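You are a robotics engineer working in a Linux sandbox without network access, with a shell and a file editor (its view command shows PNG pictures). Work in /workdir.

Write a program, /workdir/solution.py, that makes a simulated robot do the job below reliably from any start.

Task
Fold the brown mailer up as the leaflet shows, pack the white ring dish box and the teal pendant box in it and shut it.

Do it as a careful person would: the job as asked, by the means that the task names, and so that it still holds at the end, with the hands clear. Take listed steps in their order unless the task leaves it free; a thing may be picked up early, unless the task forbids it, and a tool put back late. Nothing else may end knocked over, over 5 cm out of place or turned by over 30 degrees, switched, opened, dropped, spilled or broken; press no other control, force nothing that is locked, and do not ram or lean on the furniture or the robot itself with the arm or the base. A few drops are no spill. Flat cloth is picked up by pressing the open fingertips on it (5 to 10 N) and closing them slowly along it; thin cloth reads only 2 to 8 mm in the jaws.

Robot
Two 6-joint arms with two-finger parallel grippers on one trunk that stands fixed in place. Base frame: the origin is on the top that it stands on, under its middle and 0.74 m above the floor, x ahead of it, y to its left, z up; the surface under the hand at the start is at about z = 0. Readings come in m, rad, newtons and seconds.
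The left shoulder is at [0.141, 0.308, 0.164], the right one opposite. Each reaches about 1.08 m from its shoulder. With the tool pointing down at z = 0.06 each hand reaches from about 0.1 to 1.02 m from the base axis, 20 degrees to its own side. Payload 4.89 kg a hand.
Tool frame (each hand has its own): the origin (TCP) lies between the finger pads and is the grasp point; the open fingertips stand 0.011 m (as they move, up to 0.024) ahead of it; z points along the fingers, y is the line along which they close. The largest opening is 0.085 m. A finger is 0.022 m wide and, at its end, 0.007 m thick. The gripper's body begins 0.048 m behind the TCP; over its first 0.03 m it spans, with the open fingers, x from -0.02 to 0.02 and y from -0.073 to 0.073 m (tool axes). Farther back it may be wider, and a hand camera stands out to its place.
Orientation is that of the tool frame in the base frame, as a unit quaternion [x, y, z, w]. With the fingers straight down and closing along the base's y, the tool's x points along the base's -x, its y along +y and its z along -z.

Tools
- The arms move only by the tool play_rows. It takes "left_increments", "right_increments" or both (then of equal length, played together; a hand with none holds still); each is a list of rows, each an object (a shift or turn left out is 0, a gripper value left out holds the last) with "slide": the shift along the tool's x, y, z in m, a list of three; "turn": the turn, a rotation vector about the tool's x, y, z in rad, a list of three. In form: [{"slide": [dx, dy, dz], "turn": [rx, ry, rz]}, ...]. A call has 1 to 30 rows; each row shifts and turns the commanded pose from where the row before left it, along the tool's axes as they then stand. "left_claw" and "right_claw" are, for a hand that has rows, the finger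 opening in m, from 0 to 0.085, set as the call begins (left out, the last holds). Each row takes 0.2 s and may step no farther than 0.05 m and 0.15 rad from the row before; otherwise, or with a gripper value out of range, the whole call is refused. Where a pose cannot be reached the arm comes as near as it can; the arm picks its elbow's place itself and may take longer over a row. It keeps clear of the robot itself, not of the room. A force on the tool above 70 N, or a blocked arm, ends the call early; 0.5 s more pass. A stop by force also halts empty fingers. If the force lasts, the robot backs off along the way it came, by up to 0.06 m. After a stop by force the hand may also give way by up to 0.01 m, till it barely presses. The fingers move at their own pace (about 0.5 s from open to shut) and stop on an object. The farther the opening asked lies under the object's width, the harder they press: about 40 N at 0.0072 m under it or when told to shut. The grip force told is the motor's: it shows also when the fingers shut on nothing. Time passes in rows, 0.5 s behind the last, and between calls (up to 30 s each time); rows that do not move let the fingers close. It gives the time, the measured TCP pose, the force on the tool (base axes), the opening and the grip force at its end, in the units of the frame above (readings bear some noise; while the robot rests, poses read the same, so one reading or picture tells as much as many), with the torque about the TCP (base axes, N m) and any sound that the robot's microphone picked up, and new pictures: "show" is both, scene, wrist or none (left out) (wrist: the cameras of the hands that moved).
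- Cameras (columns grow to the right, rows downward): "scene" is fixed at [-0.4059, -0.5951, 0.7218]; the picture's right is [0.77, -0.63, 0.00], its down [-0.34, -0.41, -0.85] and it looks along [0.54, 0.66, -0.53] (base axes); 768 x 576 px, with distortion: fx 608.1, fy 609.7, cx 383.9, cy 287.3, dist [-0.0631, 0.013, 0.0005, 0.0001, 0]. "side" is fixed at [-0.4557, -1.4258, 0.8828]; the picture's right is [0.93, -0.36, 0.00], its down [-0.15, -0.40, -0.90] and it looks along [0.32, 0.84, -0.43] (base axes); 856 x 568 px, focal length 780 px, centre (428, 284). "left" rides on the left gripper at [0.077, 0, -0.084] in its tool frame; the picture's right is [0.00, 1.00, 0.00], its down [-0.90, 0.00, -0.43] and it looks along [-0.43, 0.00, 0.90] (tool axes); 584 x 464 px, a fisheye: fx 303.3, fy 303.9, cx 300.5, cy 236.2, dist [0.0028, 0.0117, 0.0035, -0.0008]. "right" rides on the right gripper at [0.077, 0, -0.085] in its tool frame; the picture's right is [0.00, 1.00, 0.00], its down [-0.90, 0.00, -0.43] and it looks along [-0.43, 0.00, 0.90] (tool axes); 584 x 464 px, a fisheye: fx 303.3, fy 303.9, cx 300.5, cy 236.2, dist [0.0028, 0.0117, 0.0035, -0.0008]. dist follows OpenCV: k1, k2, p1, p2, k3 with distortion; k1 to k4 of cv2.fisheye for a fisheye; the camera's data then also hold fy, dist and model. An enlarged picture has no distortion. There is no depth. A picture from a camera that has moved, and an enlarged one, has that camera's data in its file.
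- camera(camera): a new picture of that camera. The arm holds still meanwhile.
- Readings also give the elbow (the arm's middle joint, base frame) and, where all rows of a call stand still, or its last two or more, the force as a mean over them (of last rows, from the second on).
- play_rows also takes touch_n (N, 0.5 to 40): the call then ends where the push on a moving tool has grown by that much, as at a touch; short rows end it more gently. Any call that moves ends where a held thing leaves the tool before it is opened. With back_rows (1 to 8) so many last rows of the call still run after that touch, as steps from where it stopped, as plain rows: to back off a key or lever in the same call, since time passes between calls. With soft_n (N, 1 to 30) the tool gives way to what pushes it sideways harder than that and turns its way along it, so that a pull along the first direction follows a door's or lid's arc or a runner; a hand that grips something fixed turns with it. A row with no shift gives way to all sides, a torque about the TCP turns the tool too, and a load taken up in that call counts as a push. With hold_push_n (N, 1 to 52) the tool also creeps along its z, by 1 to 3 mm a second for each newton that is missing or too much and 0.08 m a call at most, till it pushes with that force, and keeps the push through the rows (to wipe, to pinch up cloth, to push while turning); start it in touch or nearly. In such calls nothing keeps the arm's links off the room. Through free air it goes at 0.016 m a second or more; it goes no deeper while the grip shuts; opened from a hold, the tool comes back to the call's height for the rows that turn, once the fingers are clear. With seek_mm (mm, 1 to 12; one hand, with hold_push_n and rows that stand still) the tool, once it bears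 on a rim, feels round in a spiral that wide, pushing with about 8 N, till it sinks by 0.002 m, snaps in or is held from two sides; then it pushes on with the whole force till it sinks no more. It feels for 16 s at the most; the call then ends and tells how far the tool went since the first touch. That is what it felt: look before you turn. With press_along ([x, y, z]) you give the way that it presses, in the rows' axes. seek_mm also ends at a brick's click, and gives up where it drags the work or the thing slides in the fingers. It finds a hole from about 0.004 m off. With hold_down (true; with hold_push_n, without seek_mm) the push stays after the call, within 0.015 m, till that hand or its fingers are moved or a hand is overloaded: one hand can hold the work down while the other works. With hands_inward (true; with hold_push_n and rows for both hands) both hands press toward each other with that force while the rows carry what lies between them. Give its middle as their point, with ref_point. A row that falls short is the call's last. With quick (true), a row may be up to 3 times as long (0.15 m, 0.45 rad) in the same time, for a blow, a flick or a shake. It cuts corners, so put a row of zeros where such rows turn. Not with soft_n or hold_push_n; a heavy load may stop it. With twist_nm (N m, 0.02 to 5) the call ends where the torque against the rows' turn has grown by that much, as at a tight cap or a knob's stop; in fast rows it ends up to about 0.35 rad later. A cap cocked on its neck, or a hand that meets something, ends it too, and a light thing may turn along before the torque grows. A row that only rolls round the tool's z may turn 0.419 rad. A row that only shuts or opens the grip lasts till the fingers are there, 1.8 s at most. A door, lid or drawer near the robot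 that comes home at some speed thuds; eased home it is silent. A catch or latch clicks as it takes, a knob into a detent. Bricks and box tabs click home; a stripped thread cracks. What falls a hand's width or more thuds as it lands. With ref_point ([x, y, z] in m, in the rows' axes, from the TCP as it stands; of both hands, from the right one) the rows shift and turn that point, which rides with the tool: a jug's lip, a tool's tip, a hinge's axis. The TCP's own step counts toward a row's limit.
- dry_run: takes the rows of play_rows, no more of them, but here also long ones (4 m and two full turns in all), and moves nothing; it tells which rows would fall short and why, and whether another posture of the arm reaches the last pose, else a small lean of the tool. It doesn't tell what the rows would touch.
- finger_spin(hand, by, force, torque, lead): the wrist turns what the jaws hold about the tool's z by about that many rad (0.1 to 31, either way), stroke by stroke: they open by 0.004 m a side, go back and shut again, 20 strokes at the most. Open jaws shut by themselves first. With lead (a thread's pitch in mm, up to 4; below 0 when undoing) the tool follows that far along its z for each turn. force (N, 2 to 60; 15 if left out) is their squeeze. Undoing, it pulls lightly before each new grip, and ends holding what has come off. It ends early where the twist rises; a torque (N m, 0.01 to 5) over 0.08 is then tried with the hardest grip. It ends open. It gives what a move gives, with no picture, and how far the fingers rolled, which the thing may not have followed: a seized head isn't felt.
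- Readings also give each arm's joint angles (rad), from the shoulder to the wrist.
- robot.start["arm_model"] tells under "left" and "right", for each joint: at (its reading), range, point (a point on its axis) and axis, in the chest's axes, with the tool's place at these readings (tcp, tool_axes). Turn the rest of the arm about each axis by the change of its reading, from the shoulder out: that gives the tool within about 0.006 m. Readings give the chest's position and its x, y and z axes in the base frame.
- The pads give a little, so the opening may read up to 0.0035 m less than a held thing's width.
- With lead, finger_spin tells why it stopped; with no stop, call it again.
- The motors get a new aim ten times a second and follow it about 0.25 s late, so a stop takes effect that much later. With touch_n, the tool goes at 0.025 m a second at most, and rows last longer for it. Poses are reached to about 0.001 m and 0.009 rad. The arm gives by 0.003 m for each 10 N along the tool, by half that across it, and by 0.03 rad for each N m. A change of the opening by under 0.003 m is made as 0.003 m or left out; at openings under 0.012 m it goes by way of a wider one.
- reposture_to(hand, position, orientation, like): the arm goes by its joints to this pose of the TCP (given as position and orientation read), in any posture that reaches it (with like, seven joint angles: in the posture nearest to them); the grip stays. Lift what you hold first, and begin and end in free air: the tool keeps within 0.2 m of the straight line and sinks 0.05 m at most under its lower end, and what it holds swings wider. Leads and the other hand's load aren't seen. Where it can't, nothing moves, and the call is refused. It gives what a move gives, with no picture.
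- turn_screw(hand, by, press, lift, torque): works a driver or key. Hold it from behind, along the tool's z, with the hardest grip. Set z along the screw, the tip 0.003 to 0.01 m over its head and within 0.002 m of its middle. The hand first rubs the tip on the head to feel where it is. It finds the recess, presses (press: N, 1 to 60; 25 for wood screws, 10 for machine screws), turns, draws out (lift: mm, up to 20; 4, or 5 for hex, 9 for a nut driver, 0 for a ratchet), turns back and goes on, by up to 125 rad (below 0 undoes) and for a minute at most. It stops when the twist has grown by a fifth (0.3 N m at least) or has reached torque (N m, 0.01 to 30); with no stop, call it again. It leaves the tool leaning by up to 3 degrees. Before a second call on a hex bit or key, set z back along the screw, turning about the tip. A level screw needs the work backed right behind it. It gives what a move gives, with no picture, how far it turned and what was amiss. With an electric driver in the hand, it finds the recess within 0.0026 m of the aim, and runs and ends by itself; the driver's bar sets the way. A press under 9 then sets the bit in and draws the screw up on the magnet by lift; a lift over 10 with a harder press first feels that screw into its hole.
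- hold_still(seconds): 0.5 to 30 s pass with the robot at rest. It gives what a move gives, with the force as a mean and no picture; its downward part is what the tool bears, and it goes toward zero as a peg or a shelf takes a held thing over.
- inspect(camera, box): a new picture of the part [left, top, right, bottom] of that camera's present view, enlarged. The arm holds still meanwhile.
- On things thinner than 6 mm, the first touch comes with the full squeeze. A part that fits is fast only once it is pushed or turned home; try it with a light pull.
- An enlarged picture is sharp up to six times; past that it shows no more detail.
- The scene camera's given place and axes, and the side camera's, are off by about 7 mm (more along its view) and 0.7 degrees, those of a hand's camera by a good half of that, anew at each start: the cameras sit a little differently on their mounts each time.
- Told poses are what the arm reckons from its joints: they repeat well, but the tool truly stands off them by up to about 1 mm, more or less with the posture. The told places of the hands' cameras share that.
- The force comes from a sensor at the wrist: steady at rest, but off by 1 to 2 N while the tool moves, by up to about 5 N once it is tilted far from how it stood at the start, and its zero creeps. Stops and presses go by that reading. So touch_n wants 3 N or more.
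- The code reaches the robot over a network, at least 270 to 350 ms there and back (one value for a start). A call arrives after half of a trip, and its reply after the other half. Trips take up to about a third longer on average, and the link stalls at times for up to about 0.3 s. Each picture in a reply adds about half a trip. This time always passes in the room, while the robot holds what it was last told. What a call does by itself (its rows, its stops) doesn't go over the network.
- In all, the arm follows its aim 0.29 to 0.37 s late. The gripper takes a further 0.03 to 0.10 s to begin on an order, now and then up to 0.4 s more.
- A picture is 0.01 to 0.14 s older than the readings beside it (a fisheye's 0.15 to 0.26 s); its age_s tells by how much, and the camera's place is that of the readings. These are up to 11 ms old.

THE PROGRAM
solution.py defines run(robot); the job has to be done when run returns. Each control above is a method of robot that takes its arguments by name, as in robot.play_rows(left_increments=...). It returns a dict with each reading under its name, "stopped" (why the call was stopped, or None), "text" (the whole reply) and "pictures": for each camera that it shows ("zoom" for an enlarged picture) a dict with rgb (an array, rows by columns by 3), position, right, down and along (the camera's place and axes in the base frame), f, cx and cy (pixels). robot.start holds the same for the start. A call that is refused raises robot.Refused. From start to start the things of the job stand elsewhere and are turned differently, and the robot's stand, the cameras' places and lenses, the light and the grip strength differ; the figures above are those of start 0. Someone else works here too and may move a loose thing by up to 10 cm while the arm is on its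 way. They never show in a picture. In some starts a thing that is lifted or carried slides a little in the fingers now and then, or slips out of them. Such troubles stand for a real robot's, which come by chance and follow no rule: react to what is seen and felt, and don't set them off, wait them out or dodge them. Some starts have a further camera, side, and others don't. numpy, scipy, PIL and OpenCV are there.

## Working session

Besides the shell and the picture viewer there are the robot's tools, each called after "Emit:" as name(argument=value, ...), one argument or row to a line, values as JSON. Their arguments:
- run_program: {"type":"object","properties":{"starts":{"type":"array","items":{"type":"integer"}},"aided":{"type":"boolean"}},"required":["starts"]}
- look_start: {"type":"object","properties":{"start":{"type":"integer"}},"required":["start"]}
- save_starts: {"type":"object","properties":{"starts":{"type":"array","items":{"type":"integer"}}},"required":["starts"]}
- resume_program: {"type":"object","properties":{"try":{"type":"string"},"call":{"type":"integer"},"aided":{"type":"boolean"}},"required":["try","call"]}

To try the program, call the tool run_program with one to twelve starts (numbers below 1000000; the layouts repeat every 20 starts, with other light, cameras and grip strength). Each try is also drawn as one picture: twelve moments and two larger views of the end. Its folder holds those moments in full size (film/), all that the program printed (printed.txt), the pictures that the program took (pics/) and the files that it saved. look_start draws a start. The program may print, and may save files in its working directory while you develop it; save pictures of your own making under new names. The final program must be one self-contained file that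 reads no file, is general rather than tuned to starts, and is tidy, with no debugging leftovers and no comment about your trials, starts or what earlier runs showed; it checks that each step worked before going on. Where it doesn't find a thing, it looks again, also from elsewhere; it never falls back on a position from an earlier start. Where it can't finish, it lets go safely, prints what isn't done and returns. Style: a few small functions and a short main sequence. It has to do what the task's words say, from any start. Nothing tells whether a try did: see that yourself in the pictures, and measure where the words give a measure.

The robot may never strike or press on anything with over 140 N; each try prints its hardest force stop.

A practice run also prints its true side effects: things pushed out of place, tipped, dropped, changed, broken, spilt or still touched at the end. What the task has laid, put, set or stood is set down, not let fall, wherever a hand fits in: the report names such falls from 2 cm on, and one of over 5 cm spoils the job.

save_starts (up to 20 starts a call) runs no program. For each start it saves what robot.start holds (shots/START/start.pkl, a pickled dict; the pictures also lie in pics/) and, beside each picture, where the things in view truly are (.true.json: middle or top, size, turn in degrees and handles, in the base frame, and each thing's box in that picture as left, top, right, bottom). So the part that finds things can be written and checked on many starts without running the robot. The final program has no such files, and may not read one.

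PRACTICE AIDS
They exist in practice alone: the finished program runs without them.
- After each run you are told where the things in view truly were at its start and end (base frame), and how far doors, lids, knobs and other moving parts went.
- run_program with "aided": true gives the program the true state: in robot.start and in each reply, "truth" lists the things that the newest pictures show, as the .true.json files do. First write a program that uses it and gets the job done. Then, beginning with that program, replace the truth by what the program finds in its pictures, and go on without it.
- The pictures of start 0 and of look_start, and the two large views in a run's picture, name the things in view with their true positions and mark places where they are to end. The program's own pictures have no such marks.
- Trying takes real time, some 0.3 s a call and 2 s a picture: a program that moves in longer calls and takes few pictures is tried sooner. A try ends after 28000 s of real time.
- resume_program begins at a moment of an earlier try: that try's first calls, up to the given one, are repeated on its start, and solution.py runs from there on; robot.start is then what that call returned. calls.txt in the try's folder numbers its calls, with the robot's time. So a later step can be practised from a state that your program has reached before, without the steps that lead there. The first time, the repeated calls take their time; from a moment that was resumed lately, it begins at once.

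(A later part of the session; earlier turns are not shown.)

```bash
cd /workdir && cat dev/steps.py
```

```text
def attempt(trouble, step, *args):
    """Repeats a step till its own check is satisfied."""
    if not any(step(*args) for _ in range(4)):
        raise Failed(trouble)


def survey(arms, scene):
    """find the mailer and the two boxes"""
    arms.go({h: [(np.append(p[:2], 0.38), R)] for h, (p, R) in arms.aim.items()})
    arms.go({h: [resting(h)] for h in HANDS})
    pictures = scene.search(("card", *BOXES), HANDS)
    scene.side = 1 if scene.places["card"][1] > 0 else -1
    scene.chart(pictures)


def staging(scene):
    """Where the flat blank is laid so that both hands reach its tuck flap."""
    foot, (ahead, aside, _) = scene.leaflet.point((0, -95, 0)), scene.leaflet.axes[:, 1]
    if ahead < 0:
        return np.array((0.24, 0.09 * scene.side, 90 + 90 * scene.side))
    y = 0.145 * scene.side
    x = foot[0] - ((y - foot[1]) * aside + 0.06 * abs(aside)) / ahead
    return np.array((min(x - 0.308, 0.1), y, -90))


def station(side):
    """Where the mailer lies while the hand of this side of it works; side 0 is the middle."""
    return np.array((0.215 - 0.01 * abs(side), 0.117 * side, -90))


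def near(frame, place, distance):
    return np.hypot(*(frame.place - place)[:2]) < distance and abs(wrap(frame.place[2] - place[2])) < 300 * distance


# Taking and moving the boxes

def grip(colour, place, lift=0, lean=0):
    """The pose that holds a box by its long sides, `lift` mm over the table."""
    _, width, height = BOXES[colour]
    return Frame(*place).pose((0, 0, lift + height - 11), 0, (lean, 0), opening=width / 1000)


def hand_at(place):
    return "left" if place[1] > 0 else "right"


def best_grip(arms, colour, place, hands, leans=(0,)):
    """The roomiest way to take a box: its clearance, the hand, the box's place as turned to suit it, and the lean."""
    ways = [(arms.room(**{hand: (grip(colour, place + (0, 0, turn), 0, lean), OPEN)}), hand, place + (0, 0, turn), lean)
            for hand, lean, turn in product(hands, leans, range(0, 360, 180 if colour == "white" else 90))]
    return max(ways, key=lambda w: min(w[0], 0.025) + w[0] / 100 - abs(w[3]) / 4000 + 0.012 * (w[1] == hand_at(place)))


def pick_up(arms, scene, colour, hands, leans=(0,)):
    """Hovers over a box till it is seen to lie right under the fingers, then takes it. Gives the hand and its lean."""
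    for _ in range(6):
        room, hand, place, lean = best_grip(arms, colour, scene.places[colour], hands, leans)
        if room < -0.005:
            break
        arms.rest(*set(hands) - {hand})
        arms.travel(hand, grip(colour, place, 55, lean), height=0.11, claw=OPEN)
        if not scene.find(colour, scene.shoot(hand)):
            scene.search([colour], [hand, *set(hands) - {hand}])
        elif np.hypot(*(scene.places[colour] - place)[:2]) < 0.01:
            place = np.append(scene.places[colour][:2], place[2] + wrap(4 * (scene.places[colour][2] - place[2])) / 4)
            low, width = grip(colour, place, 0, lean), BOXES[colour][1] / 1000
            arms.move(hand, grip(colour, place, 25, lean), low)
            arms.loads[hand] = width
            arms.move(hand, low, low, claw=width - 0.008)
            return hand, lean
    raise Failed(f"the {colour} box cannot be reached")


def spare_cells(scene, colour):
    """Where a box is out of the way of the blank, of the hands that fold it and of the other box."""
    frame, first, (other,) = scene.frame(), staging(scene), set(BOXES) - {colour}
    taken = scene.slabs(other, scene.places[other])
    for f in [frame, *frame.glide(first)]:
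        taken += mailer_slabs(f.place, {})
    for f in frame.at(first).glide(station(-scene.side), station(scene.side)):
        taken += mailer_slabs(f.place, {"back": 60}) + [f.point(slab(oblong(580, -15, 15), 1))]
    return ~grown(footprint(taken), 0.08 / CELL) & ~grown(~scene.table, 0.06 / CELL) & (abs(GRID[..., 1]) > 0.15)


def out_of_the_way(arms, scene, colour):
    place = scene.places[colour]
    apart = np.linalg.norm(GRID[spare_cells(scene, colour)][:, :2] - place[:2], axis=1).min(initial=1)
    return apart < 0.01 and best_grip(arms, colour, place, [hand_at(place)])[0] > 0.015


def park_box(arms, scene, colour):
    """Sets a box down on the nearest spare spot where an upright hand can fetch it later."""
    with suppress(Slipped):
        hand, lean = pick_up(arms, scene, colour, HANDS, (0, -15, 15, -30, 30))
        cells = sorted(GRID[::3, ::3, :2][spare_cells(scene, colour)[::3, ::3]], key=lambda c: np.hypot(*(c - scene.places[colour][:2])))
        spots = (np.append(cell, yaw) for cell in cells for yaw in (90 * np.sign(cell[1]), 180, 0))
        goal = next((p for p in spots if best_grip(arms, colour, p, [hand_at(p)])[0] > 0.025
                     and arms.room(**{hand: (grip(colour, p, 0, lean), OPEN)}) > 0.02), None)
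        if goal is None:
            raise Failed(f"there is no spare spot for the {colour} box")
        arms.move(hand, shifted(arms.aim[hand], z=0.03))
        arms.travel(hand, grip(colour, goal, 30, lean), grip(colour, goal, 6, lean), height=0.052)
        arms.move(hand, grip(colour, goal, 0, lean), step=0.003)
        arms.move(hand, grip(colour, goal, 0, lean), claw=arms.loads.pop(hand) + 0.02)
        arms.move(hand, grip(colour, goal, 55, lean))
    hand = min(HANDS, key=lambda h: arms.aim[h][0][2])
    arms.move(hand, shifted(arms.aim[hand], z=0.05), claw=OPEN)
    return scene.find(colour, scene.shoot(hand)) and out_of_the_way(arms, scene, colour)


def clear_boxes(arms, scene):
    """move the boxes out of the way"""
    for colour in BOXES:
        if not out_of_the_way(arms, scene, colour):
            attempt(f"the {colour} box is still in the way", park_box, arms, scene, colour)
    arms.rest(*HANDS)


# Bringing the blank between the hands

def swing(hinge, out, up, angle, radius):
    """A point on the outer face of a flap that has turned from `out` toward `up`."""
    out, up = np.array(out, float), np.array(up, float)
    return np.array(hinge) + radius * (cos(angle) * out + sin(angle) * up) + CARD / 2 * (sin(angle) * out - cos(angle) * up)


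def press(frame, u, v, heading, lean, depth, opening=0.0):
    """Fingertips aimed `depth` mm under the top of the flat card."""
    low = np.abs(tool(heading, lean)[2, :2]) @ [11, 7.5 + 500 * opening]
    return frame.pose((u, v, CARD - depth + low), heading, lean, opening=opening)


class Bend:
    """One way to bend an end flap of the flat blank up: how the working hand stands and where the other holds the blank."""

    def __init__(self, flap, side, along, lean, heading, away):
        _, (_, out), crease, _ = PANELS[flap]
        self.flap, self.side, self.out, self.length = flap, side, np.array([0, out, 0]), TUCK if flap == "tuck" else WALL
        self.hinge, self.heading, self.lean = np.array([along, out * crease, 1.2]), heading, (lean, 6 * out)
        self.corner = ([11 * np.sign(lean), 25 * out, 0] @ tool(heading))[:2]
        self.spot = along, out * (crease - 92), -90 * out, (away[0], -out * away[1])
        self.holder, self.worker = HANDS[::side]

    def hold(self, frame, depth):
        return press(frame, *self.spot, depth)

    def edge(self, frame, angle, beyond, under=0):
        p = swing(self.hinge, self.out, UP, angle, self.length + beyond) - under * (UP + 0.1 * self.out)
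        return frame.pose(p, self.heading, self.lean, self.corner, 0.05)

    def pinch(self, frame, opening=0.0):
        return frame.pose(self.hinge + 27 * (UP + 0.1 * self.out), self.heading, self.lean, opening=opening)

    def room(self, arms, scene, goal):
        frame = scene.frame(self.side)
        holding, leaving = self.hold(frame, 0), mirrored(self.holder, 0.45, 0.48, 0.36, 180)
        both = [arms.room(**{self.holder: (hold, 0), self.worker: (work, 0.05)})
                for hold, work in product((holding, leaving), (self.edge(frame, 0, 7), self.pinch(frame, 0.05)))]
        return min(both + [arms.room(**{self.worker: (self.pinch(f), 0)}) for f in frame.glide(goal, steps=3)])


def bends(flap, sides=(1, -1), headings=(0, 180)):
    spots = (-34, 0, 34) if flap == "tuck" else (-50, -25, 25, 50)
    aways = ((0, 22), (0, 32), (-20, 18), (20, 18), (-30, 0), (30, 0))
    return [Bend(flap, *choice) for choice in product(sides, spots, (0, -14, 14), headings, aways)]


def lift_edge(arms, frame, bend, angle):
    """Presses a finger against the edge of a flap and takes it up by friction. Gives the frame as felt."""
    hand, out = bend.worker, frame.axes @ bend.out
    arms.move(hand, bend.edge(frame, angle, 7, 1.5), bend.edge(frame, angle, -7, 1.5), step=0.005)
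    deeper = np.clip((20 - arms.force(hand) @ out) / 2, -3, 5)
    arms.move(hand, bend.edge(frame, angle, -7 - deeper, 1), step=0.005)
    felt = (arms.pose(hand)[0] - bend.edge(frame, angle, 0)[0]) @ out
    frame = frame.at(frame.place + felt * out)
    arms.move(hand, *[bend.edge(frame, a, -7 - deeper - 1000 * felt) for a in np.arange(angle + 4, 53, 4)])
    arms.move(hand, bend.edge(frame, 50, 6), bend.edge(frame, 28, 8), step=0.015)
    return frame


def pinch_flap(arms, scene, bend):
    """Holds the blank down, bends a flap upright and pinches it. Tells whether the card is in the fingers."""
    frame, angle = scene.frame(bend.side), scene.angles.get(bend.flap, 0)
    hovers = (bend.holder, bend.hold(frame, -40), 0), (bend.worker, bend.edge(frame, angle, 7, -45), 0.05)
    for hand, pose, claw in hovers[::bend.side * scene.side]:
        arms.travel(hand, pose, height=0.1, claw=claw)
    if not (scene.look(HANDS) and near(frame, scene.places["card"], 0.012)):
        return False
    frame, angle = scene.frame(bend.side), max(scene.angles.get(bend.flap, 0), 0)
    arms.go({bend.holder: [bend.hold(frame, -6)], bend.worker: [bend.edge(frame, angle, 7, -15)]})
    arms.move(bend.holder, bend.hold(frame, 15), step=0.005)
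    if angle < 18:
        frame, angle = lift_edge(arms, frame, bend, angle), 18
        scene.expect({bend.flap: 25}, frame.place)
    arms.move(bend.worker, bend.edge(frame, angle, 4, 13), step=0.015)
    arms.move(bend.worker, *[bend.edge(frame, a, -2, 13) for a in np.arange(angle + 2, 63, 6)], bend.pinch(frame, 0.05))
    arms.move(bend.worker, *[bend.pinch(frame)] * 3, claw=0)
    return 0.0015 < arms.width(bend.worker) < 0.006


def start_over(arms, scene):
    """Lets the blank go and finds it anew."""
    let_go(arms)
    arms.rest(*HANDS)
    scene.measure(scene.search(["card"], HANDS), scene.angles)


def drag_blank(arms, scene):
    """Drags the blank to its staging place by a flap. Done when it lies there with its front wall creased."""
    goal, creased = staging(scene), {flap for flap, angle in scene.angles.items() if angle > 15}
    choices = bends("front") + ([] if "tuck" in creased else bends("tuck"))
    bend = max(choices, key=lambda b: b.room(arms, scene, goal) * (3 if b.flap == "front" else 1))
    if not pinch_flap(arms, scene, bend):
        return start_over(arms, scene)
    arms.rest(bend.holder)
    *way, frame = scene.frame(bend.side).glide(goal + 0.016 * rot(z=goal[2]) @ bend.out)
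    arms.move(bend.worker, *map(bend.pinch, way + [frame]), step=0.025, turn=0.1)
    arms.move(bend.worker, *[bend.pinch(frame)] * 2, *[bend.edge(frame, a, 0, 13) for a in (60, 48, 36)], bend.edge(frame, 36, 0, -35), claw=0.05)
    arms.move(bend.worker, shifted(arms.aim[bend.worker], z=0.14))
    scene.expect({}, goal)
    if not scene.look([bend.worker], {bend.flap: 44}):
        start_over(arms, scene)
    arms.rest(bend.worker)
    return scene.angles.get("front", 0) > 15 and near(scene.frame(), goal, 0.025)


def on_side_flap(frame, depth):
    return press(frame, -140, 0, 180, (-30, 0), depth, OPEN)


def raise_lid(arms, scene):
    """Pulls the lid up by the tuck flap, tows the blank to the first station and creases the back wall there."""
    bend = max(bends("tuck", [scene.side], [0]), key=lambda b: b.room(arms, scene, scene.places["card"]) - abs(b.lean[0]) / 2000)
    holder, worker = bend.holder, bend.worker

    def pinch(f, angle, pull=0):
        lean, reach = 6 - angle / 8, WALL + LID + pull
        return f.pose((bend.hinge[0], BASE_V + reach * cos(angle) + 27 * sin(lean), 28 + reach * sin(angle)), 0, (bend.lean[0], lean))

    if not pinch_flap(arms, scene, bend):
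        return start_over(arms, scene)
    frame, goal = scene.frame(), station(-scene.side) + (0.017, 0, 0)
    arms.travel(holder, frame.pose((-40, -20, 110), 180), height=0.1)
    frame = frame.at(frame.place + 0.06 * frame.axes[:, 1])
    hold = partial(press, frame, 10, -20, 180, (0, -5))
    arms.move(worker, pinch(frame, 0), step=0.025)
    arms.move(holder, hold(-60), hold(-5))
    arms.move(holder, hold(7), step=0.005)
    arms.move(worker, *[pinch(frame, a, a / 30) for a in range(6, 61, 6)], pinch(frame, 50))
    arms.move(holder, hold(-70))
    scene.expect({"back": 50, "tuck": 40}, frame.place)
    arms.rest(holder)
    *way, frame = frame.glide((goal[0] - 0.025, *frame.place[1:]), goal)
    arms.move(worker, *[pinch(f, 50) for f in way + [frame]], step=0.025, turn=0.1)
    scene.expect({}, station(-scene.side))
    arms.travel(holder, on_side_flap(scene.frame(), -90), height=0.12, claw=OPEN)
    if not scene.look([holder], {"base": 10, "back": 28, "lid": 7, "tuck": 48}):
        raise Failed("the blank did not come along to the station")
    arms.move(holder, on_side_flap(scene.frame(), -15))
    arms.move(holder, on_side_flap(scene.frame(), 12), step=0.005)
    arms.move(worker, *[pinch(frame, a, (a - 50) / 5) for a in range(57, 114, 7)])
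    arms.move(worker, *[pinch(frame, a, (a - 50) / 5) for a in range(104, 57, -9)])
    arms.move(worker, *[pinch(frame, 58)] * 2, shifted(pinch(frame, 58), z=0.06), claw=0.04)
    if check(arms, scene, scene.side, {"base": 1, "back": 47, "lid": 6, "tuck": 16})["back"] < 25:
        raise Failed("the back wall took no crease")
    return True


def bring_blank(arms, scene):
    """bring the blank between the hands"""
    attempt("the blank could not be dragged into place", drag_blank, arms, scene)
    attempt("the tuck flap could not be gripped", raise_lid, arms, scene)


# Folding

def check(arms, scene, side, expected):
    """Looks at the mailer from above one end and gives its crease angles."""
    frame = scene.frame(side)
    scene.expect(expected)
    arms.travel(frame.worker, frame.pose((165, 60, 215), -90, (10, 0)), height=0.13, claw=0)
    if not scene.look([frame.worker], expected):
        raise Failed("the mailer does not look as it should")
    return scene.angles


def of(side, name):
    return name + ("+" if side > 0 else "-")


def shove(hinge, out, angle, length, reach):
    """Where a fingertip stands that pushes a flap over: behind its edge, past upright on its face."""
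    if angle > 90:
        return swing(hinge, out, UP, angle, reach)
    u, v, z = swing(hinge, out, UP, angle, length)
    return np.array([u, v, np.clip(z - 15, 2, hinge[2] + reach)])


def fold_back_wall(arms, scene):
    """Pushes the back wall far past upright by the lid and holds it, so that it springs back to upright."""
    frame = scene.frame()

    def at(angle):
        reach = np.interp(angle, (110, 134, 146), (115, 95, 58))
        return frame.pose(shove((5, BASE_V, 1.5), (0, 1, 0), angle, WALL + LID + 3, reach), -90, (0, 8), (11, 0))

    farthest = max(spot(scene.angles, "tuck", 0, v)[1] for v in (TUCK_V, TUCK_V + TUCK))
    behind = frame.pose((5, farthest + 20, 125), -90, (0, 8), (11, 0))
    arms.travel(frame.worker, shifted(behind, z=0.1), behind, height=0.24, claw=0)
    arms.move(frame.worker, *map(at, (62, 75, 90, 100, 110, 122, 134, 140, 146)), step=0.02)
    arms.wait(20)
    arms.move(frame.worker, *map(at, (134, 122, 110, 90, 68)))
    return check(arms, scene, frame.side, {"back": 85, "lid": 6, "tuck": 16})["back"] > 78


def fold_front_wall(arms, scene):
    frame = scene.frame()

    def at(angle):
        return frame.pose(shove((25, -BASE_V, 1.5), (0, -1, 0), angle, WALL, 45), -90, corner=(-11, 0))

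    before = frame.pose((25, -BASE_V - WALL * cos(scene.angles["front"]) - 7, 10), -90, corner=(-11, 0))
    arms.travel(frame.worker, shifted(before, z=0.1), before, height=0.13)
    arms.move(frame.worker, *map(at, (45, 60, 75, 90, 104, 118, 131, 144)), step=0.01)
    arms.wait(20)
    arms.move(frame.worker, *map(at, (130, 110, 90, 65)), shifted(at(65), z=0.05))
    return check(arms, scene, frame.side, {"front": 85})["front"] > 78


def fold_walls(arms, scene):
    """fold the front and back walls up"""
    attempt("the back wall does not stay up", fold_back_wall, arms, scene)
    attempt("the front wall does not stay up", fold_front_wall, arms, scene)


def fold_ear(arms, scene, side, end):
    """Sweeps the back (end 1) or front (end -1) ear round till it lies against its wall."""
    frame, name = scene.frame(side), of(side, "back ear" if end > 0 else "front ear")

    def at(angle, radius=34, z=5):
        if end > 0:
            heading, lean = -90, (np.interp(angle, (90, 165), (47, 36)) - 0.4 * (radius - 34), np.interp(angle, (20, 165), (3, -20)))
        else:
            heading, lean = np.interp(angle, (50, 100), (-70, -90)), (27, 0)
        R = tool(heading, lean)
        corner = np.clip(-4 * ([sin(angle), end * cos(angle), 0] @ R)[:2], -1, 1) * (11, 7.5)
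        low = z + np.abs(R[2, :2]) @ (11, 7.5) + R[2, :2] @ corner
        return frame.pose(swing((EAR_U, end * BASE_V, low), (1, 0, 0), (0, -end, 0), angle, radius), heading, lean, corner)

    arms.travel(frame.worker, at(-6, 80, 70), at(-10, 72, 8), height=0.14, claw=0)
    arms.move(frame.worker, *map(at, range(-20, 161, 15)), step=0.012)
    arms.wait(4)
    arms.move(frame.worker, *map(at, range(140, 50, -20)), at(30, 72), at(20, 80, 70))
    return check(arms, scene, side, {name: 90, "back" if end > 0 else "front": 80})[name] > 75


def square_wall(arms, scene, side, wall):
    """Pushes a wall that leans out upright again: the front one by its corner, the back one by the lid's wing."""
    if scene.angles[wall] < 83:
        frame = scene.frame(side)
        u, z, far, close, corner = (112, 120, 105, 43, 11) if wall == "back" else (76, 45, -74, -50, -11)
        before, after = (frame.pose((u, v, z), -90, (20, 2), (corner, 0)) for v in (far, close))
        aside = before[0] + frame.axes @ (0.045, 0, 0.03), before[1]
        arms.travel(frame.worker, aside, before, height=0.13)
        arms.move(frame.worker, after, after, before, aside, step=0.015)
        check(arms, scene, side, {wall: 85})
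    return scene.angles[wall] > 78


def raise_side(arms, scene, side):
    """Lifts a side flap by its edge, which creases the outer wall at its foot and at its top."""
    frame = scene.frame(side)

    def edge(angle, beyond, under=0):
        p = swing((BASE_U, -3, 1.2), (1, 0, 0), UP, angle, (EDGE_U - BASE_U) * cos(min(0.85 * angle, 22)) + beyond)
        return frame.pose(p - np.array([0.1, 0, 1]) * under, -90, (np.interp(angle, (55, 95), (6, 20)), 0), (0, -25), 0.05)

    arms.travel(frame.worker, edge(0, 7, -40), edge(0, 7, -15), claw=0.05)
    arms.move(frame.worker, edge(0, 7, 1), edge(0, -3, 1), step=0.005)
    into = -3 - np.clip((10 - arms.force(frame.worker) @ frame.axes[:, 0]) / 2.5, -3, 5)
    arms.move(frame.worker, edge(0, into, 1), *[edge(a, into) for a in (*range(2, 27, 2), *range(30, 51, 4), *range(55, 101, 5))])
    arms.move(frame.worker, *[edge(a, 0) for a in range(90, 49, -10)], edge(50, 0, -40))
    return check(arms, scene, side, {of(side, "outer"): 40, of(side, "top"): 15, of(side, "inner"): 5})[of(side, "outer")] > 22


def on_side(frame, z=35, u=85):
    return frame.pose((u, -6, z), -90)


def roll_side(arms, scene, side):
    """Rolls the inner wall over the ears, pinches the two walls together and presses the tabs into their slots."""
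    frame = scene.frame(side)
    hand = frame.worker

    def push(outer, top, inner, lean=20, away=0, rise=0):
        tip = np.interp(outer + top + inner + lean, (170, 190), (27.5, 20))
        p = spot({"outer+": outer, "top+": top, "inner+": inner}, "inner+", INNER_U + tip + 6, -6)
        return frame.pose(p + (away, 0, rise), -90, (lean, 0), (0, tip), 0.04)

    def astride(opening, z):
        return frame.pose((BASE_U + 2.5, -6, z), -90, corner=(0, -500 * opening), opening=opening)

    arms.travel(hand, push(30, 20, 0, 10, 40, 70), push(30, 20, 0, 14, 40), push(30, 20, 0, 20, 10), height=0.15, claw=0.04)
    arms.move(hand, *starmap(push, ((50, 30, 5), (70, 45, 8), (90, 55, 10), (90, 70, 12), (90, 85, 18))), astride(0.04, 28), step=0.01)
    for opening in (0.031, 0.022):
        arms.move(hand, astride(opening, 26), claw=opening)
    arms.move(hand, *[astride(0.012, 33)] * 2, claw=0)
    arms.move(hand, astride(0.012, 14), step=0.004)
    together = 0.007 < arms.width(hand) < 0.012
    arms.move(hand, arms.pose(hand))
    arms.move(hand, on_side(frame, 30), on_side(frame, 30), on_side(frame, 78), claw=0.03)
    arms.move(hand, *[on_side(frame, z, 83) for z in (78, 72, 56, 56, 75)], claw=0, step=0.005)
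    angles = check(arms, scene, side, {of(side, name): 90 for name in ("outer", "top", "inner")})
    return together and angles[of(side, "outer")] > 80


def fold_side(arms, scene, side):
    for end in (1, -1):
        attempt("an ear does not stay in", fold_ear, arms, scene, side, end)
    for wall in ("front", "back"):
        attempt(f"the {wall} wall leans out", square_wall, arms, scene, side, wall)
    attempt("a side wall could not be raised", raise_side, arms, scene, side)
    attempt("a side wall does not lock", roll_side, arms, scene, side)


def tow(arms, scene, side, goal):
    """Slides the mailer to a station by its pinched side wall, which the hand goes on holding down."""
    *way, frame = scene.frame(side).glide(goal)
    arms.move(frame.worker, *map(on_side, way + [frame]), on_side(frame, 30), step=0.025)
    scene.expect({}, goal)
    check(arms, scene, -side, {})


def fold_sides(arms, scene):
    """fold the ears in and roll the side walls over them"""
    side = -scene.side
    frame = scene.frame(side)
    on_base = partial(press, frame, -58, -15, -90, (0, 0))
    arms.travel(frame.holder, on_base(-90), on_base(-6), height=0.11)
    arms.move(frame.holder, on_base(12), step=0.005)
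    arms.move(frame.worker, shifted(arms.aim[frame.worker], z=0.025), shifted(arms.aim[frame.worker], y=-0.04 * side, z=0.08))
    check(arms, scene, side, {})
    fold_side(arms, scene, side)
    frame = scene.frame(side)
    arms.travel(frame.worker, on_side(frame, 85), on_side(frame), height=0.11, claw=0.035)
    arms.move(frame.worker, *[on_side(frame)] * 3, claw=0)
    arms.move(frame.holder, on_base(-90), frame.pose((-100, -30, 150), -90))
    tow(arms, scene, side, station(-side))
    fold_side(arms, scene, -side)
    arms.move(frame.holder, shifted(arms.aim[frame.holder], y=0.117 * side))
    tow(arms, scene, side, station(0))


def fold_wing(arms, scene, side):
    """Sweeps a wing of the upright lid round till it nearly lies against the lid."""
    frame, lid_v = scene.frame(side), spot(scene.angles, "lid", 0, 165)[1] + 6

    def at(angle, radius=38, give=1):
        lean = (28, np.interp(angle, (30, 150), (2, -18)))
        corner = np.clip(-4 * ([sin(angle), cos(angle), 0] @ tool(-90, lean))[:2], -1, 1) * (11, 7.5)
        hinge = (WING_U, lid_v + give * np.interp(angle, (0, 20, 100, 170), (0, -9, 0, 10)), 113)
        return frame.pose(swing(hinge, (1, 0, 0), (0, -1, 0), angle, radius), -90, lean, corner)

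    arms.travel(frame.worker, at(-14, 80), height=0.13, claw=0)
    arms.move(frame.worker, *map(at, (-25, 0, 20, *range(40, 161, 15))), step=0.012)
    arms.wait(5)
    arms.move(frame.worker, *[at(a, give=0) for a in range(150, 50, -20)], at(30, 80, 0))
    return check(arms, scene, side, {of(side, "wing"): 100, "lid": 8})[of(side, "wing")] > 90


def hold_top(arms, scene, hand):
    """Lets this hand take over holding the mailer down, with open fingers on the top of its side wall."""
    if scene.holder != hand:
        frame, scene.holder = scene.frame(1 if hand == "right" else -1), hand
        over, onto = (frame.pose((81, 0, z), 0, (20, 0), (-11, 0), OPEN) for z in (76, 55))
        arms.travel(hand, frame.pose((135, -20, 110), 0, (15, 0)), over, height=0.13, claw=OPEN)
        arms.move(hand, onto, step=0.005)
        held = arms.aim[frame.holder]
        away = shifted(held, z=0.045), shifted(held, x=-0.02, y=0.09 * frame.side, z=0.075)
        arms.move(frame.holder, held, held, *away, claw=min(max(arms.width(frame.holder), 0.03), OPEN))


def fold_wings(arms, scene):
    """fold the lid's wings in"""
    attempt("a wing does not stay in", fold_wing, arms, scene, scene.side)
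    hold_top(arms, scene, scene.frame().worker)
    check(arms, scene, -scene.side, {})
    attempt("a wing does not stay in", fold_wing, arms, scene, -scene.side)


# Packing and shutting

def pack_box(arms, scene, colour, floor):
    """Brings a box in over the front wall, past the lid's wing, and sets it down `floor` mm over the table."""
    hand = hand_at(scene.places[colour])
    side = 1 if hand == "right" else -1
    hold_top(arms, scene, OTHER[hand])
    check(arms, scene, side, {})
    frame = scene.frame(side)

    def at(u, v, lift):
        return grip(colour, (*frame.point((u, v, 0))[:2], bearing(frame.axes[:, 0])), lift)

    pick_up(arms, scene, colour, [hand])
    arms.move(hand, shifted(arms.aim[hand], z=0.03))
    arms.travel(hand, at(190, -40, 30), at(150, -62, 74), at(0, -62, 72), at(0, 0, 72), at(0, 0, 40), height=0.052)
    for lift in range(floor + 12, floor - 1, -4):
        if arms.force(hand)[2] < 8:
            arms.move(hand, at(0, 0, lift), step=0.008)
    here = shifted(arms.pose(hand), z=0.002)
    arms.move(hand, here, here, claw=arms.loads.pop(hand) + 0.005)
    arms.move(hand, at(0, 0, 65), at(0, -62, 68), at(150, -62, 78), step=0.02)
    check(arms, scene, side, {"lid": 8})
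    return True


def pack_boxes(arms, scene):
    """pack the white box and the teal box"""
    attempt("the white box is not in the mailer", pack_box, arms, scene, "white", 3)
    attempt("the teal box is not in the mailer", pack_box, arms, scene, "teal", 23)


def tuck_lid(arms, scene, side):
    """Folds the tuck flap over with one fingertip, steers it in behind the front wall and presses the lid home."""
    frame, back, tuck = scene.frame(side), scene.angles["back"], scene.angles["tuck"]
    hand, lid = frame.worker, back + scene.angles["lid"]

    def at(lid, tuck):
        v, corner = (TUCK_V + TUCK, 5) if lid + tuck < 175 else (TUCK_V + TUCK - 16, -11)
        return frame.pose(spot({"back": back, "lid": lid - back, "tuck": tuck}, "tuck", 5, v), -90, (0, 5), (corner, 0))

    def push(lid):
        return frame.pose(spot({"back": back, "lid": lid - back}, "lid", 5, TUCK_V - 12), -90, corner=(11, 0))

    arms.travel(hand, shifted(at(lid, tuck), z=0.03), shifted(at(lid, tuck), z=0.005), height=0.27, claw=0)
    for way in (((lid, tuck), (lid + 3, 25), (lid + 6, 40), (94, 55), (98, 70), (104, 85)),
                ((116, 88), (128, 88), (140, 86), (150, 83), (160, 77), (170, 66)),
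                ((160, 82), (150, 90), (140, 97), (139, 109)), ((143, 110), (148, 110), (152, 108), (156, 106))):
        arms.move(hand, *starmap(at, way), step=0.01)
    away = arms.aim[hand][0] + frame.axes @ (0, -0.012, 0), arms.aim[hand][1]
    arms.move(hand, away, shifted(away, z=0.06), push(145))
    arms.move(hand, *map(push, (156, 162, 168, 174, 180, 185)), step=0.008)
    arms.wait(5)
    arms.move(hand, push(176), shifted(push(180), z=0.08))
    angles = check(arms, scene, side, {"back": 88, "lid": 92, "tuck": 90})
    return angles["back"] + angles["lid"] > 174


def shut_mailer(arms, scene):
    """shut the mailer"""
    attempt("the lid does not stay shut", tuck_lid, arms, scene, 1 if scene.holder == "left" else -1)


def let_go(arms):
    """Sets down what is carried, opens the fingers and lifts both hands clear."""
    for hand in HANDS:
        with suppress(Failed):
            if arms.loads.pop(hand, None):
                arms.move(hand, (np.append(arms.aim[hand][0][:2], 0.025), arms.aim[hand][1]), touch_n=6)
        with suppress(Failed):
            p, R = arms.aim[hand]
            arms.move(hand, (p, R), (p, R), (np.append(p[:2], max(p[2], 0.26)), R), claw=min(arms.width(hand) + 0.03, OPEN))


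STEPS = (survey, clear_boxes, bring_blank, fold_walls, fold_sides, fold_wings, pack_boxes, shut_mailer)


def run(robot):
    arms = Arms(robot)
    scene, to_do = Scene(arms), list(STEPS)
    try:
        while to_do:
            to_do[0](arms, scene)
            to_do.pop(0)
    except (Failed, robot.Refused) as trouble:
        print(f"Stopped: {trouble}. Not done: {'; '.join(step.__doc__ for step in to_do)}.")
    let_go(arms)
```

```bash
cd /workdir && cat dev/dbg.py dev/m1.py dev/m2.py dev/data.py; cat nt
```

```text
import pickle, time, traceback, base64, copy
np.set_printoptions(precision=3, suppress=True, linewidth=200)

def note(*a):
    with open("notes.txt", "a") as f:
        print(*a, file=f)

SHORT = {"front wall": "F", "back wall": "B", "lid": "L", "tuck flap": "T"}
LONG = {'F':'front','B':'back','L':'lid','T':'tuck',**{a+k:n+m for a,m in (('r','+'),('l','-')) for k,n in (('fe','front ear'),('be','back ear'),('lw','wing'),('ow','outer'),('wt','top'),('iw','inner'))}}
def truth(r):
    out = {}
    for t in r.get("truth") or []:
        n = t["name"].replace("brown mailer ", "")
        if "now" in t:
            out[SHORT.get(n) or "".join(w[0] for w in n.split())] = t["now"]
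        elif n == "brown mailer":
            out["M"] = (*t["centre"], t["yaw"], t.get("tilt"))
        elif n.startswith(("white", "teal")):
            out[n.split()[0]] = (*t["centre"], t["yaw"], t.get("tilt"))
    return out

def where():
    st = [f for f in traceback.extract_stack() if f.filename == traceback.extract_stack()[-1].filename and f.name not in
          ("where", "call", "go", "move", "travel", "wait", "shoot", "look", "<listcomp>", "<genexpr>", "attempt", "run", "staged", "spy_measure", "spy_find", "check", "rest")]
    return f"{st[-1].name}:{st[-1].lineno}" if st else "?"

class Spy:
    """Logs every call."""
    def __init__(self, robot, n0=0):
        self._r, self.start, self.Refused, self.n, self.T, self.said = robot, robot.start, robot.Refused, n0, truth(robot.start), {}
    def __getattr__(self, name):
        def call(**kw):
            r = getattr(self._r, name)(**kw)
            self.n += 1
            self.T.update(truth(r))
            new = {k: v for k, v in self.T.items() if (self.said.get(k) != v if isinstance(v, tuple) else abs(self.said.get(k, 0) - v) > 2)}
            self.said.update(new)
            s = " ".join(f"{k}={v}".replace(" ", "") for k, v in sorted(new.items()))
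            if name != "camera":
                f = lambda h: f"{h[0].upper() if h + '_increments' in kw else h[0]}{np.round(r[h + '_contact_force']).astype(int).tolist()}w{1000 * r[h + '_grip_width']:.1f}".replace(" ", "")
                extra = [f"{k}:{str(v)[:110]}" for k, v in r.items() if (k in ("stopped", "heard") or "reach" in k) and v]
                note(f"#{self.n} {where()} t={r['t']}", f("left"), f("right"), s, *extra)
            elif s:
                note(f"#{self.n} cam", s)
            with open("log.pkl", "ab") as fh: pickle.dump((self.n, name, kw, {k: v for k, v in r.items() if k != "pictures"}), fh)
            return r
        return call

def keep(kind, scene, pictures, **more):
    shots = [(p.hand, {**p.shot, "rgb": cv2.imencode(".png", np.uint8(p.shot["rgb"]))[1]}) for p in pictures]
    with open("looks.pkl", "ab") as fh:
        pickle.dump(dict(kind=kind, n=scene.arms.robot.n, where=where(), shots=shots, places=scene.places, angles=scene.angles, mounts=scene.sight.mounts, sureness=scene.sight.sureness,
                         T=scene.arms.robot.T, hands={h: (scene.arms.pose(h), scene.arms.width(h)) for h in HANDS}, **more), fh)

_measure, _find, _run = Scene.measure, Scene.find, run
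def spy_measure(self, pictures, loose):
    keep("measure", self, pictures, loose=list(loose))
    ok, T = _measure(self, pictures, loose), self.arms.robot.T
    if "M" in T:
        M = np.array(T["M"])[[0, 1, 3]]
        e = self.places["card"] - M
        note("   LOOK", where(), ok, np.round([1000 * e[0], 1000 * e[1], wrap(e[2])], 1), *[f"{k}:{self.angles.get(n, 0):.0f}/{T[k]:.0f}" for k, n in LONG.items() if k in T and (n in loose and len(loose) < 6 or abs(self.angles.get(n, 0) - T[k]) > 5)])
        if OVERRIDE:
            self.expect({"base": T["M"][4], **{n: T[k] for k, n in LONG.items() if k in T}}, M)
            return True
    else:
        note("   LOOK", where(), ok, self.places["card"], *[f"{k}:{self.angles.get(n, 0):.0f}" for k, n in LONG.items() if n in loose or k in "BFLT"])
    return ok
def spy_find(self, colour, pictures, *a, **k):
    if colour == "card" or len(pictures) < 10: keep("find", self, pictures, colour=colour)
    ok, T = _find(self, colour, pictures, *a, **k), self.arms.robot.T
    note("   FIND", where(), colour, ok, self.places.get(colour), T.get(colour, T.get("M")))
    return ok
Scene.measure, Scene.find = spy_measure, spy_find

def stage(step):
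    def staged(arms, scene):
        global RESUME
        if "held" in vars(type(arms.robot._r)): arms.robot._r.scene = scene
        if RESUME:
            if step.__name__ != RESUME["stage"]: return
            st = pickle.loads(base64.b64decode(RESUME["state"])); RESUME = None
            arms.aim, arms.obstacles = st["aim"], st["obstacles"]
            arms.robot.T = {**st["T"], **arms.robot.T} if arms.robot.T else {}
            vars(scene).update(st["scene"]); vars(scene.sight).update(st["sight"])
            scene.leaflet = Frame(*scene.leaflet)
            scene.table = np.unpackbits(scene.table, count=GRID[..., 0].size).reshape(GRID.shape[:2]) > 0
        sc = {k: v for k, v in vars(scene).items() if k not in ("arms", "sight")}
        if sc["table"] is not None: sc["table"], sc["leaflet"] = np.packbits(sc["table"]), sc["leaflet"].place
        pickle.dump(dict(n=arms.robot.n, aim=arms.aim, obstacles=arms.obstacles, scene=sc, sight=vars(scene.sight), T=arms.robot.T), open(f"stage_{step.__name__}.pkl", "wb"))
        note("== STAGE", step.__name__, arms.robot.n)
        try:
            step(arms, scene)
        except Exception as e:
            note("FAILED", repr(e), [f"{f.name}:{f.lineno}" for f in traceback.extract_tb(e.__traceback__) if f.name not in ("attempt", "<genexpr>")][1:])
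            raise Failed(repr(e)[:80])
        if step.__name__ == UNTIL: raise Failed("until")
    staged.__doc__ = step.__name__[:6]
    return staged
STEPS = tuple(map(stage, STEPS))

def run(robot):
    _run(Spy(robot, RESUME["n"] if RESUME else 0))
"""Whole job without physics, with a scene that is always as expected."""
import sys,time; sys.path.insert(0,'/workdir/dev')
from mock import *
for f in ('see','scene','steps'): exec(compile(open(f'/workdir/dev/{f}.py').read(),f,'exec'))
exec(open('/workdir/dev/old/lay.py').read().split('def layout')[0])
for k,v in {7:(-0.244,-0.068,100),10:(-0.208,-0.312,88),13:(-0.196,-0.164,96),8:(-0.2,-0.2,90),17:(-0.2,-0.2,90)}.items(): LAYS[k]['leaf']=v
EDGE={0:.576,1:.624,5:.68,7:-.434,10:-.385,12:.62,13:-.388,15:.628,19:.68}
_route,_grow=route,grow; CNT=[0]
def grow(*a): CNT[0]+=1; return _grow(*a)
def route(*a):
    import traceback
    CNT[0]=0; w=_route(*a)
    if CNT[0]>150 or len(w)>16: print('   route',CNT[0]//2,'iters',len(w),'poses',[f.name for f in traceback.extract_stack()][-4:-2])
    return w
def setup(s,**k):
    L=LAYS[s]; arms=Arms(Mock({h:resting(h) for h in HANDS},leaflet(*L['leaf']),**k)); sc=Scene(arms)
    sc.places={'card':np.array(L['M']),'white':np.array(L['white']),'teal':np.array(L['teal'])}; sc.side=1 if L['M'][1]>0 else -1
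    e=EDGE.get(s,L['leaf'][0]+np.sign(L['leaf'][0])*0.165); X,Y=GRID[...,0]*np.sign(e),GRID[...,1]*sc.side
    T=np.float32((X<abs(e))&(X>abs(e)-.75)&(Y>-.485)&(Y<.83)&~footprint(leaflet_slabs(L['leaf'])))
    g=globals(); g['likeliest']=lambda *a:(L['leaf'],1); g['plan_view']=lambda *a:T
    sc.chart([]); sc.shoot=lambda *h:list(h); sc.measure=lambda *a:True; sc.look=lambda h,e=(),**k:sc.expect(e) or True
    def find(c,hs,*a):
        if arms.robot.drop: sc.places[c]=arms.robot.drop; arms.robot.drop=None; sc.places[c]=np.array(sc.places[c])
        return True
    sc.find=find; arms.robot.drop=None
    def width(h):
        import traceback; fs=traceback.extract_stack(limit=3); w=arms.robot.w[h]
        return arms.loads.get(h) or {'pinch_flap':.003,'roll_side':.009}.get(fs[-2].name,w)
    arms.width=width
    play=arms.robot.play_rows
    def pr(**k):
        for h in HANDS:
            if 0.07<k.get(h+'_claw',0)<0.076:
                p,R=arms.robot.P[h]; q=p+R[:,2]*tip_ahead(.053); arms.robot.drop=(q[0],q[1],heading_and_lean(R)[0]); print('   park',h,np.round(arms.robot.drop,3),np.round(heading_and_lean(R)[1]))
        return play(**k)
    arms.robot.play_rows=pr
    return arms,sc
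if __name__=='__main__':
    n=len(STEPS)
    if sys.argv[1][0]=='-': n=-int(sys.argv.pop(1))
    for s in map(int,sys.argv[1:]):
        t0=time.time(); arms,sc=setup(s,lim=0.008); print(s)
        try:
            for st in STEPS[1:n]: st(arms,sc)
            let_go(arms)
        except Failed as e:
            import traceback; print('   FAILED',e,[f"{f.name}:{f.lineno}" for f in traceback.extract_tb(e.__traceback__)][1:])
        print('   t',round(arms.robot.t),'calls',arms.robot.n,'cpu',round(time.time()-t0),flush=True)
"""Smoke test of solution.py: survey pictures replayed, later pictures drawn from what the program believes."""
from data import *
import runpy, tempfile
s=int(sys.argv[1]); os.makedirs('/workdir/tmp/smoke',exist_ok=True); os.chdir('/workdir/tmp/smoke'); os.system('rm -f *')
G=runpy.run_path('/workdir/solution.py')
real=[load(f) for f in sorted(glob.glob(f'/workdir/runs/041_start{s}/pics/0*t.png')) if '000_' not in f]
class R(Mock):
    k=0; held=None
    def read(self):
        import traceback
        r=Mock.read(self); names=[f.name for f in traceback.extract_stack()]
        for h in HANDS:
            if self.w[h]==0: r[h+'_grip_width']=.009 if 'roll_side' in names else .003
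            if abs(self.w[h]-.045)<.0015: r[h+'_grip_width']=self.w[h]+.008; self.held=('white' if self.w[h]>.045 else 'teal',*self.P[h])
        return r
    def camera(self,camera):
        self.k+=1; r=self.read(); sc=self.scene
        if self.k<=len(real): r['pictures']={camera:real[self.k-1]}; return r
        if not hasattr(self,'box'): self.box={c:(sc.places[c],0) for c in BOXES}
        if self.held:
            c,p,Rm=self.held; q=p+Rm[:,2]*tip_ahead(.053); self.box[c]=((q[0],q[1],heading_and_lean(Rm)[0]),1000*q[2]-BOXES[c][2]+11); self.held=None
        p,Rm=self.P[camera]; shot={**real[0],'position':p+Rm@[.077,0,-.0845],'right':Rm[:,1],'down':Rm@[-.9026,0,-.4305],'along':Rm@[-.4305,0,.9026]}
        pic=sc.sight.picture(camera,shot); im=np.full(shot['rgb'].shape,(125,120,167),'uint8')
        im[pic.cover(sc.slabs('card',sc.places['card']))]=(170,135,95)
        for c,col in (('white',(220,220,220)),('teal',(30,120,115))): im[pic.cover(box_slabs(c,*self.box[c]))]=col
        r['pictures']={camera:{**shot,'rgb':im}}; return r
t0=time.time(); m=R({h:resting(h) for h in HANDS},None,verbose=False); G['run'](m); print('t',round(m.t),'pics',m.k,'cpu',round(time.time()-t0))
os.system('grep -A1 "FAILED" notes.txt | cut -c1-300')
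import sys; sys.path.insert(0,'/workdir/dev')
from m1 import *
import json, glob, os
def load(f):
    f=f.replace('.png','')
    p=json.load(open(f+'.json')); p={k:(np.array(v) if isinstance(v,list) else v) for k,v in p.items()}
    p['rgb']=np.array(Image.open(f+'.png').convert('RGB')); p['hand']=f.split('_')[-1]; p['file']=f; return p
def save(im,f='/workdir/tmp/a.png'): Image.fromarray(np.clip(im,0,255).astype('uint8')).save(f)
def tile(ims,cols):
    ims=list(ims)+[ims[0]*0]*(-len(ims)%cols)
    return np.vstack([np.hstack(ims[i:i+cols]) for i in range(0,len(ims),cols)])
exec(open('/workdir/dev/old/dbg.py').read().split('class Spy')[0].replace('def note','def _note'))
LONG={'F':'front','B':'back','L':'lid','T':'tuck',**{a+k:n+m for a,m in (('r','+'),('l','-')) for k,n in (('fe','front ear'),('be','back ear'),('lw','wing'),('ow','outer'),('wt','top'),('iw','inner'))}}
def moment(run,n):
    log=pickle.load(open(f'/workdir/runs/{run}/log.pkl','rb')); T={}
    for k in sorted(log):
        if k<=n: T.update(truth(log[k]['r']))
    r=log[n]['r']; shots=[]
    for h in HANDS:
        R=Rot.from_quat(r[h+'_orientation']).as_matrix(); c=r[h+'_position']+R@[0.077,0,-0.0845]
        fs=[(np.linalg.norm(json.load(open(f))['position']-c),f) for f in glob.glob(f'/workdir/runs/{run}/pics/*_{h}.json')]
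        if fs and min(fs)[0]<0.002: shots.append(load(min(fs)[1][:-5]))
    return shots,np.array([T['M'][0],T['M'][1],T['M'][3]]),{LONG[k]:v for k,v in T.items() if k in LONG}
#!/bin/bash
# notes of a run, showing only angles that changed
python3 - "${1:-$(/workdir/last)}" <<'PY'
import sys,re
seen={}
for line in open(sys.argv[1]+'/notes.txt'):
    def sub(m):
        k,v=m[1],m[2]
        old=seen.get(k)
        if old is not None and (v==old or (k not in('M','white','teal') and abs(float(v)-float(old))<1.2)): return ''
        seen[k]=v; return m[0].replace(', ',',')
    print(re.sub(r' (?!t=)(\w+)=(\([^)]*\)|-?[\d.]+)',sub,line.rstrip()).replace('  ',' ')[:230])
PY
```

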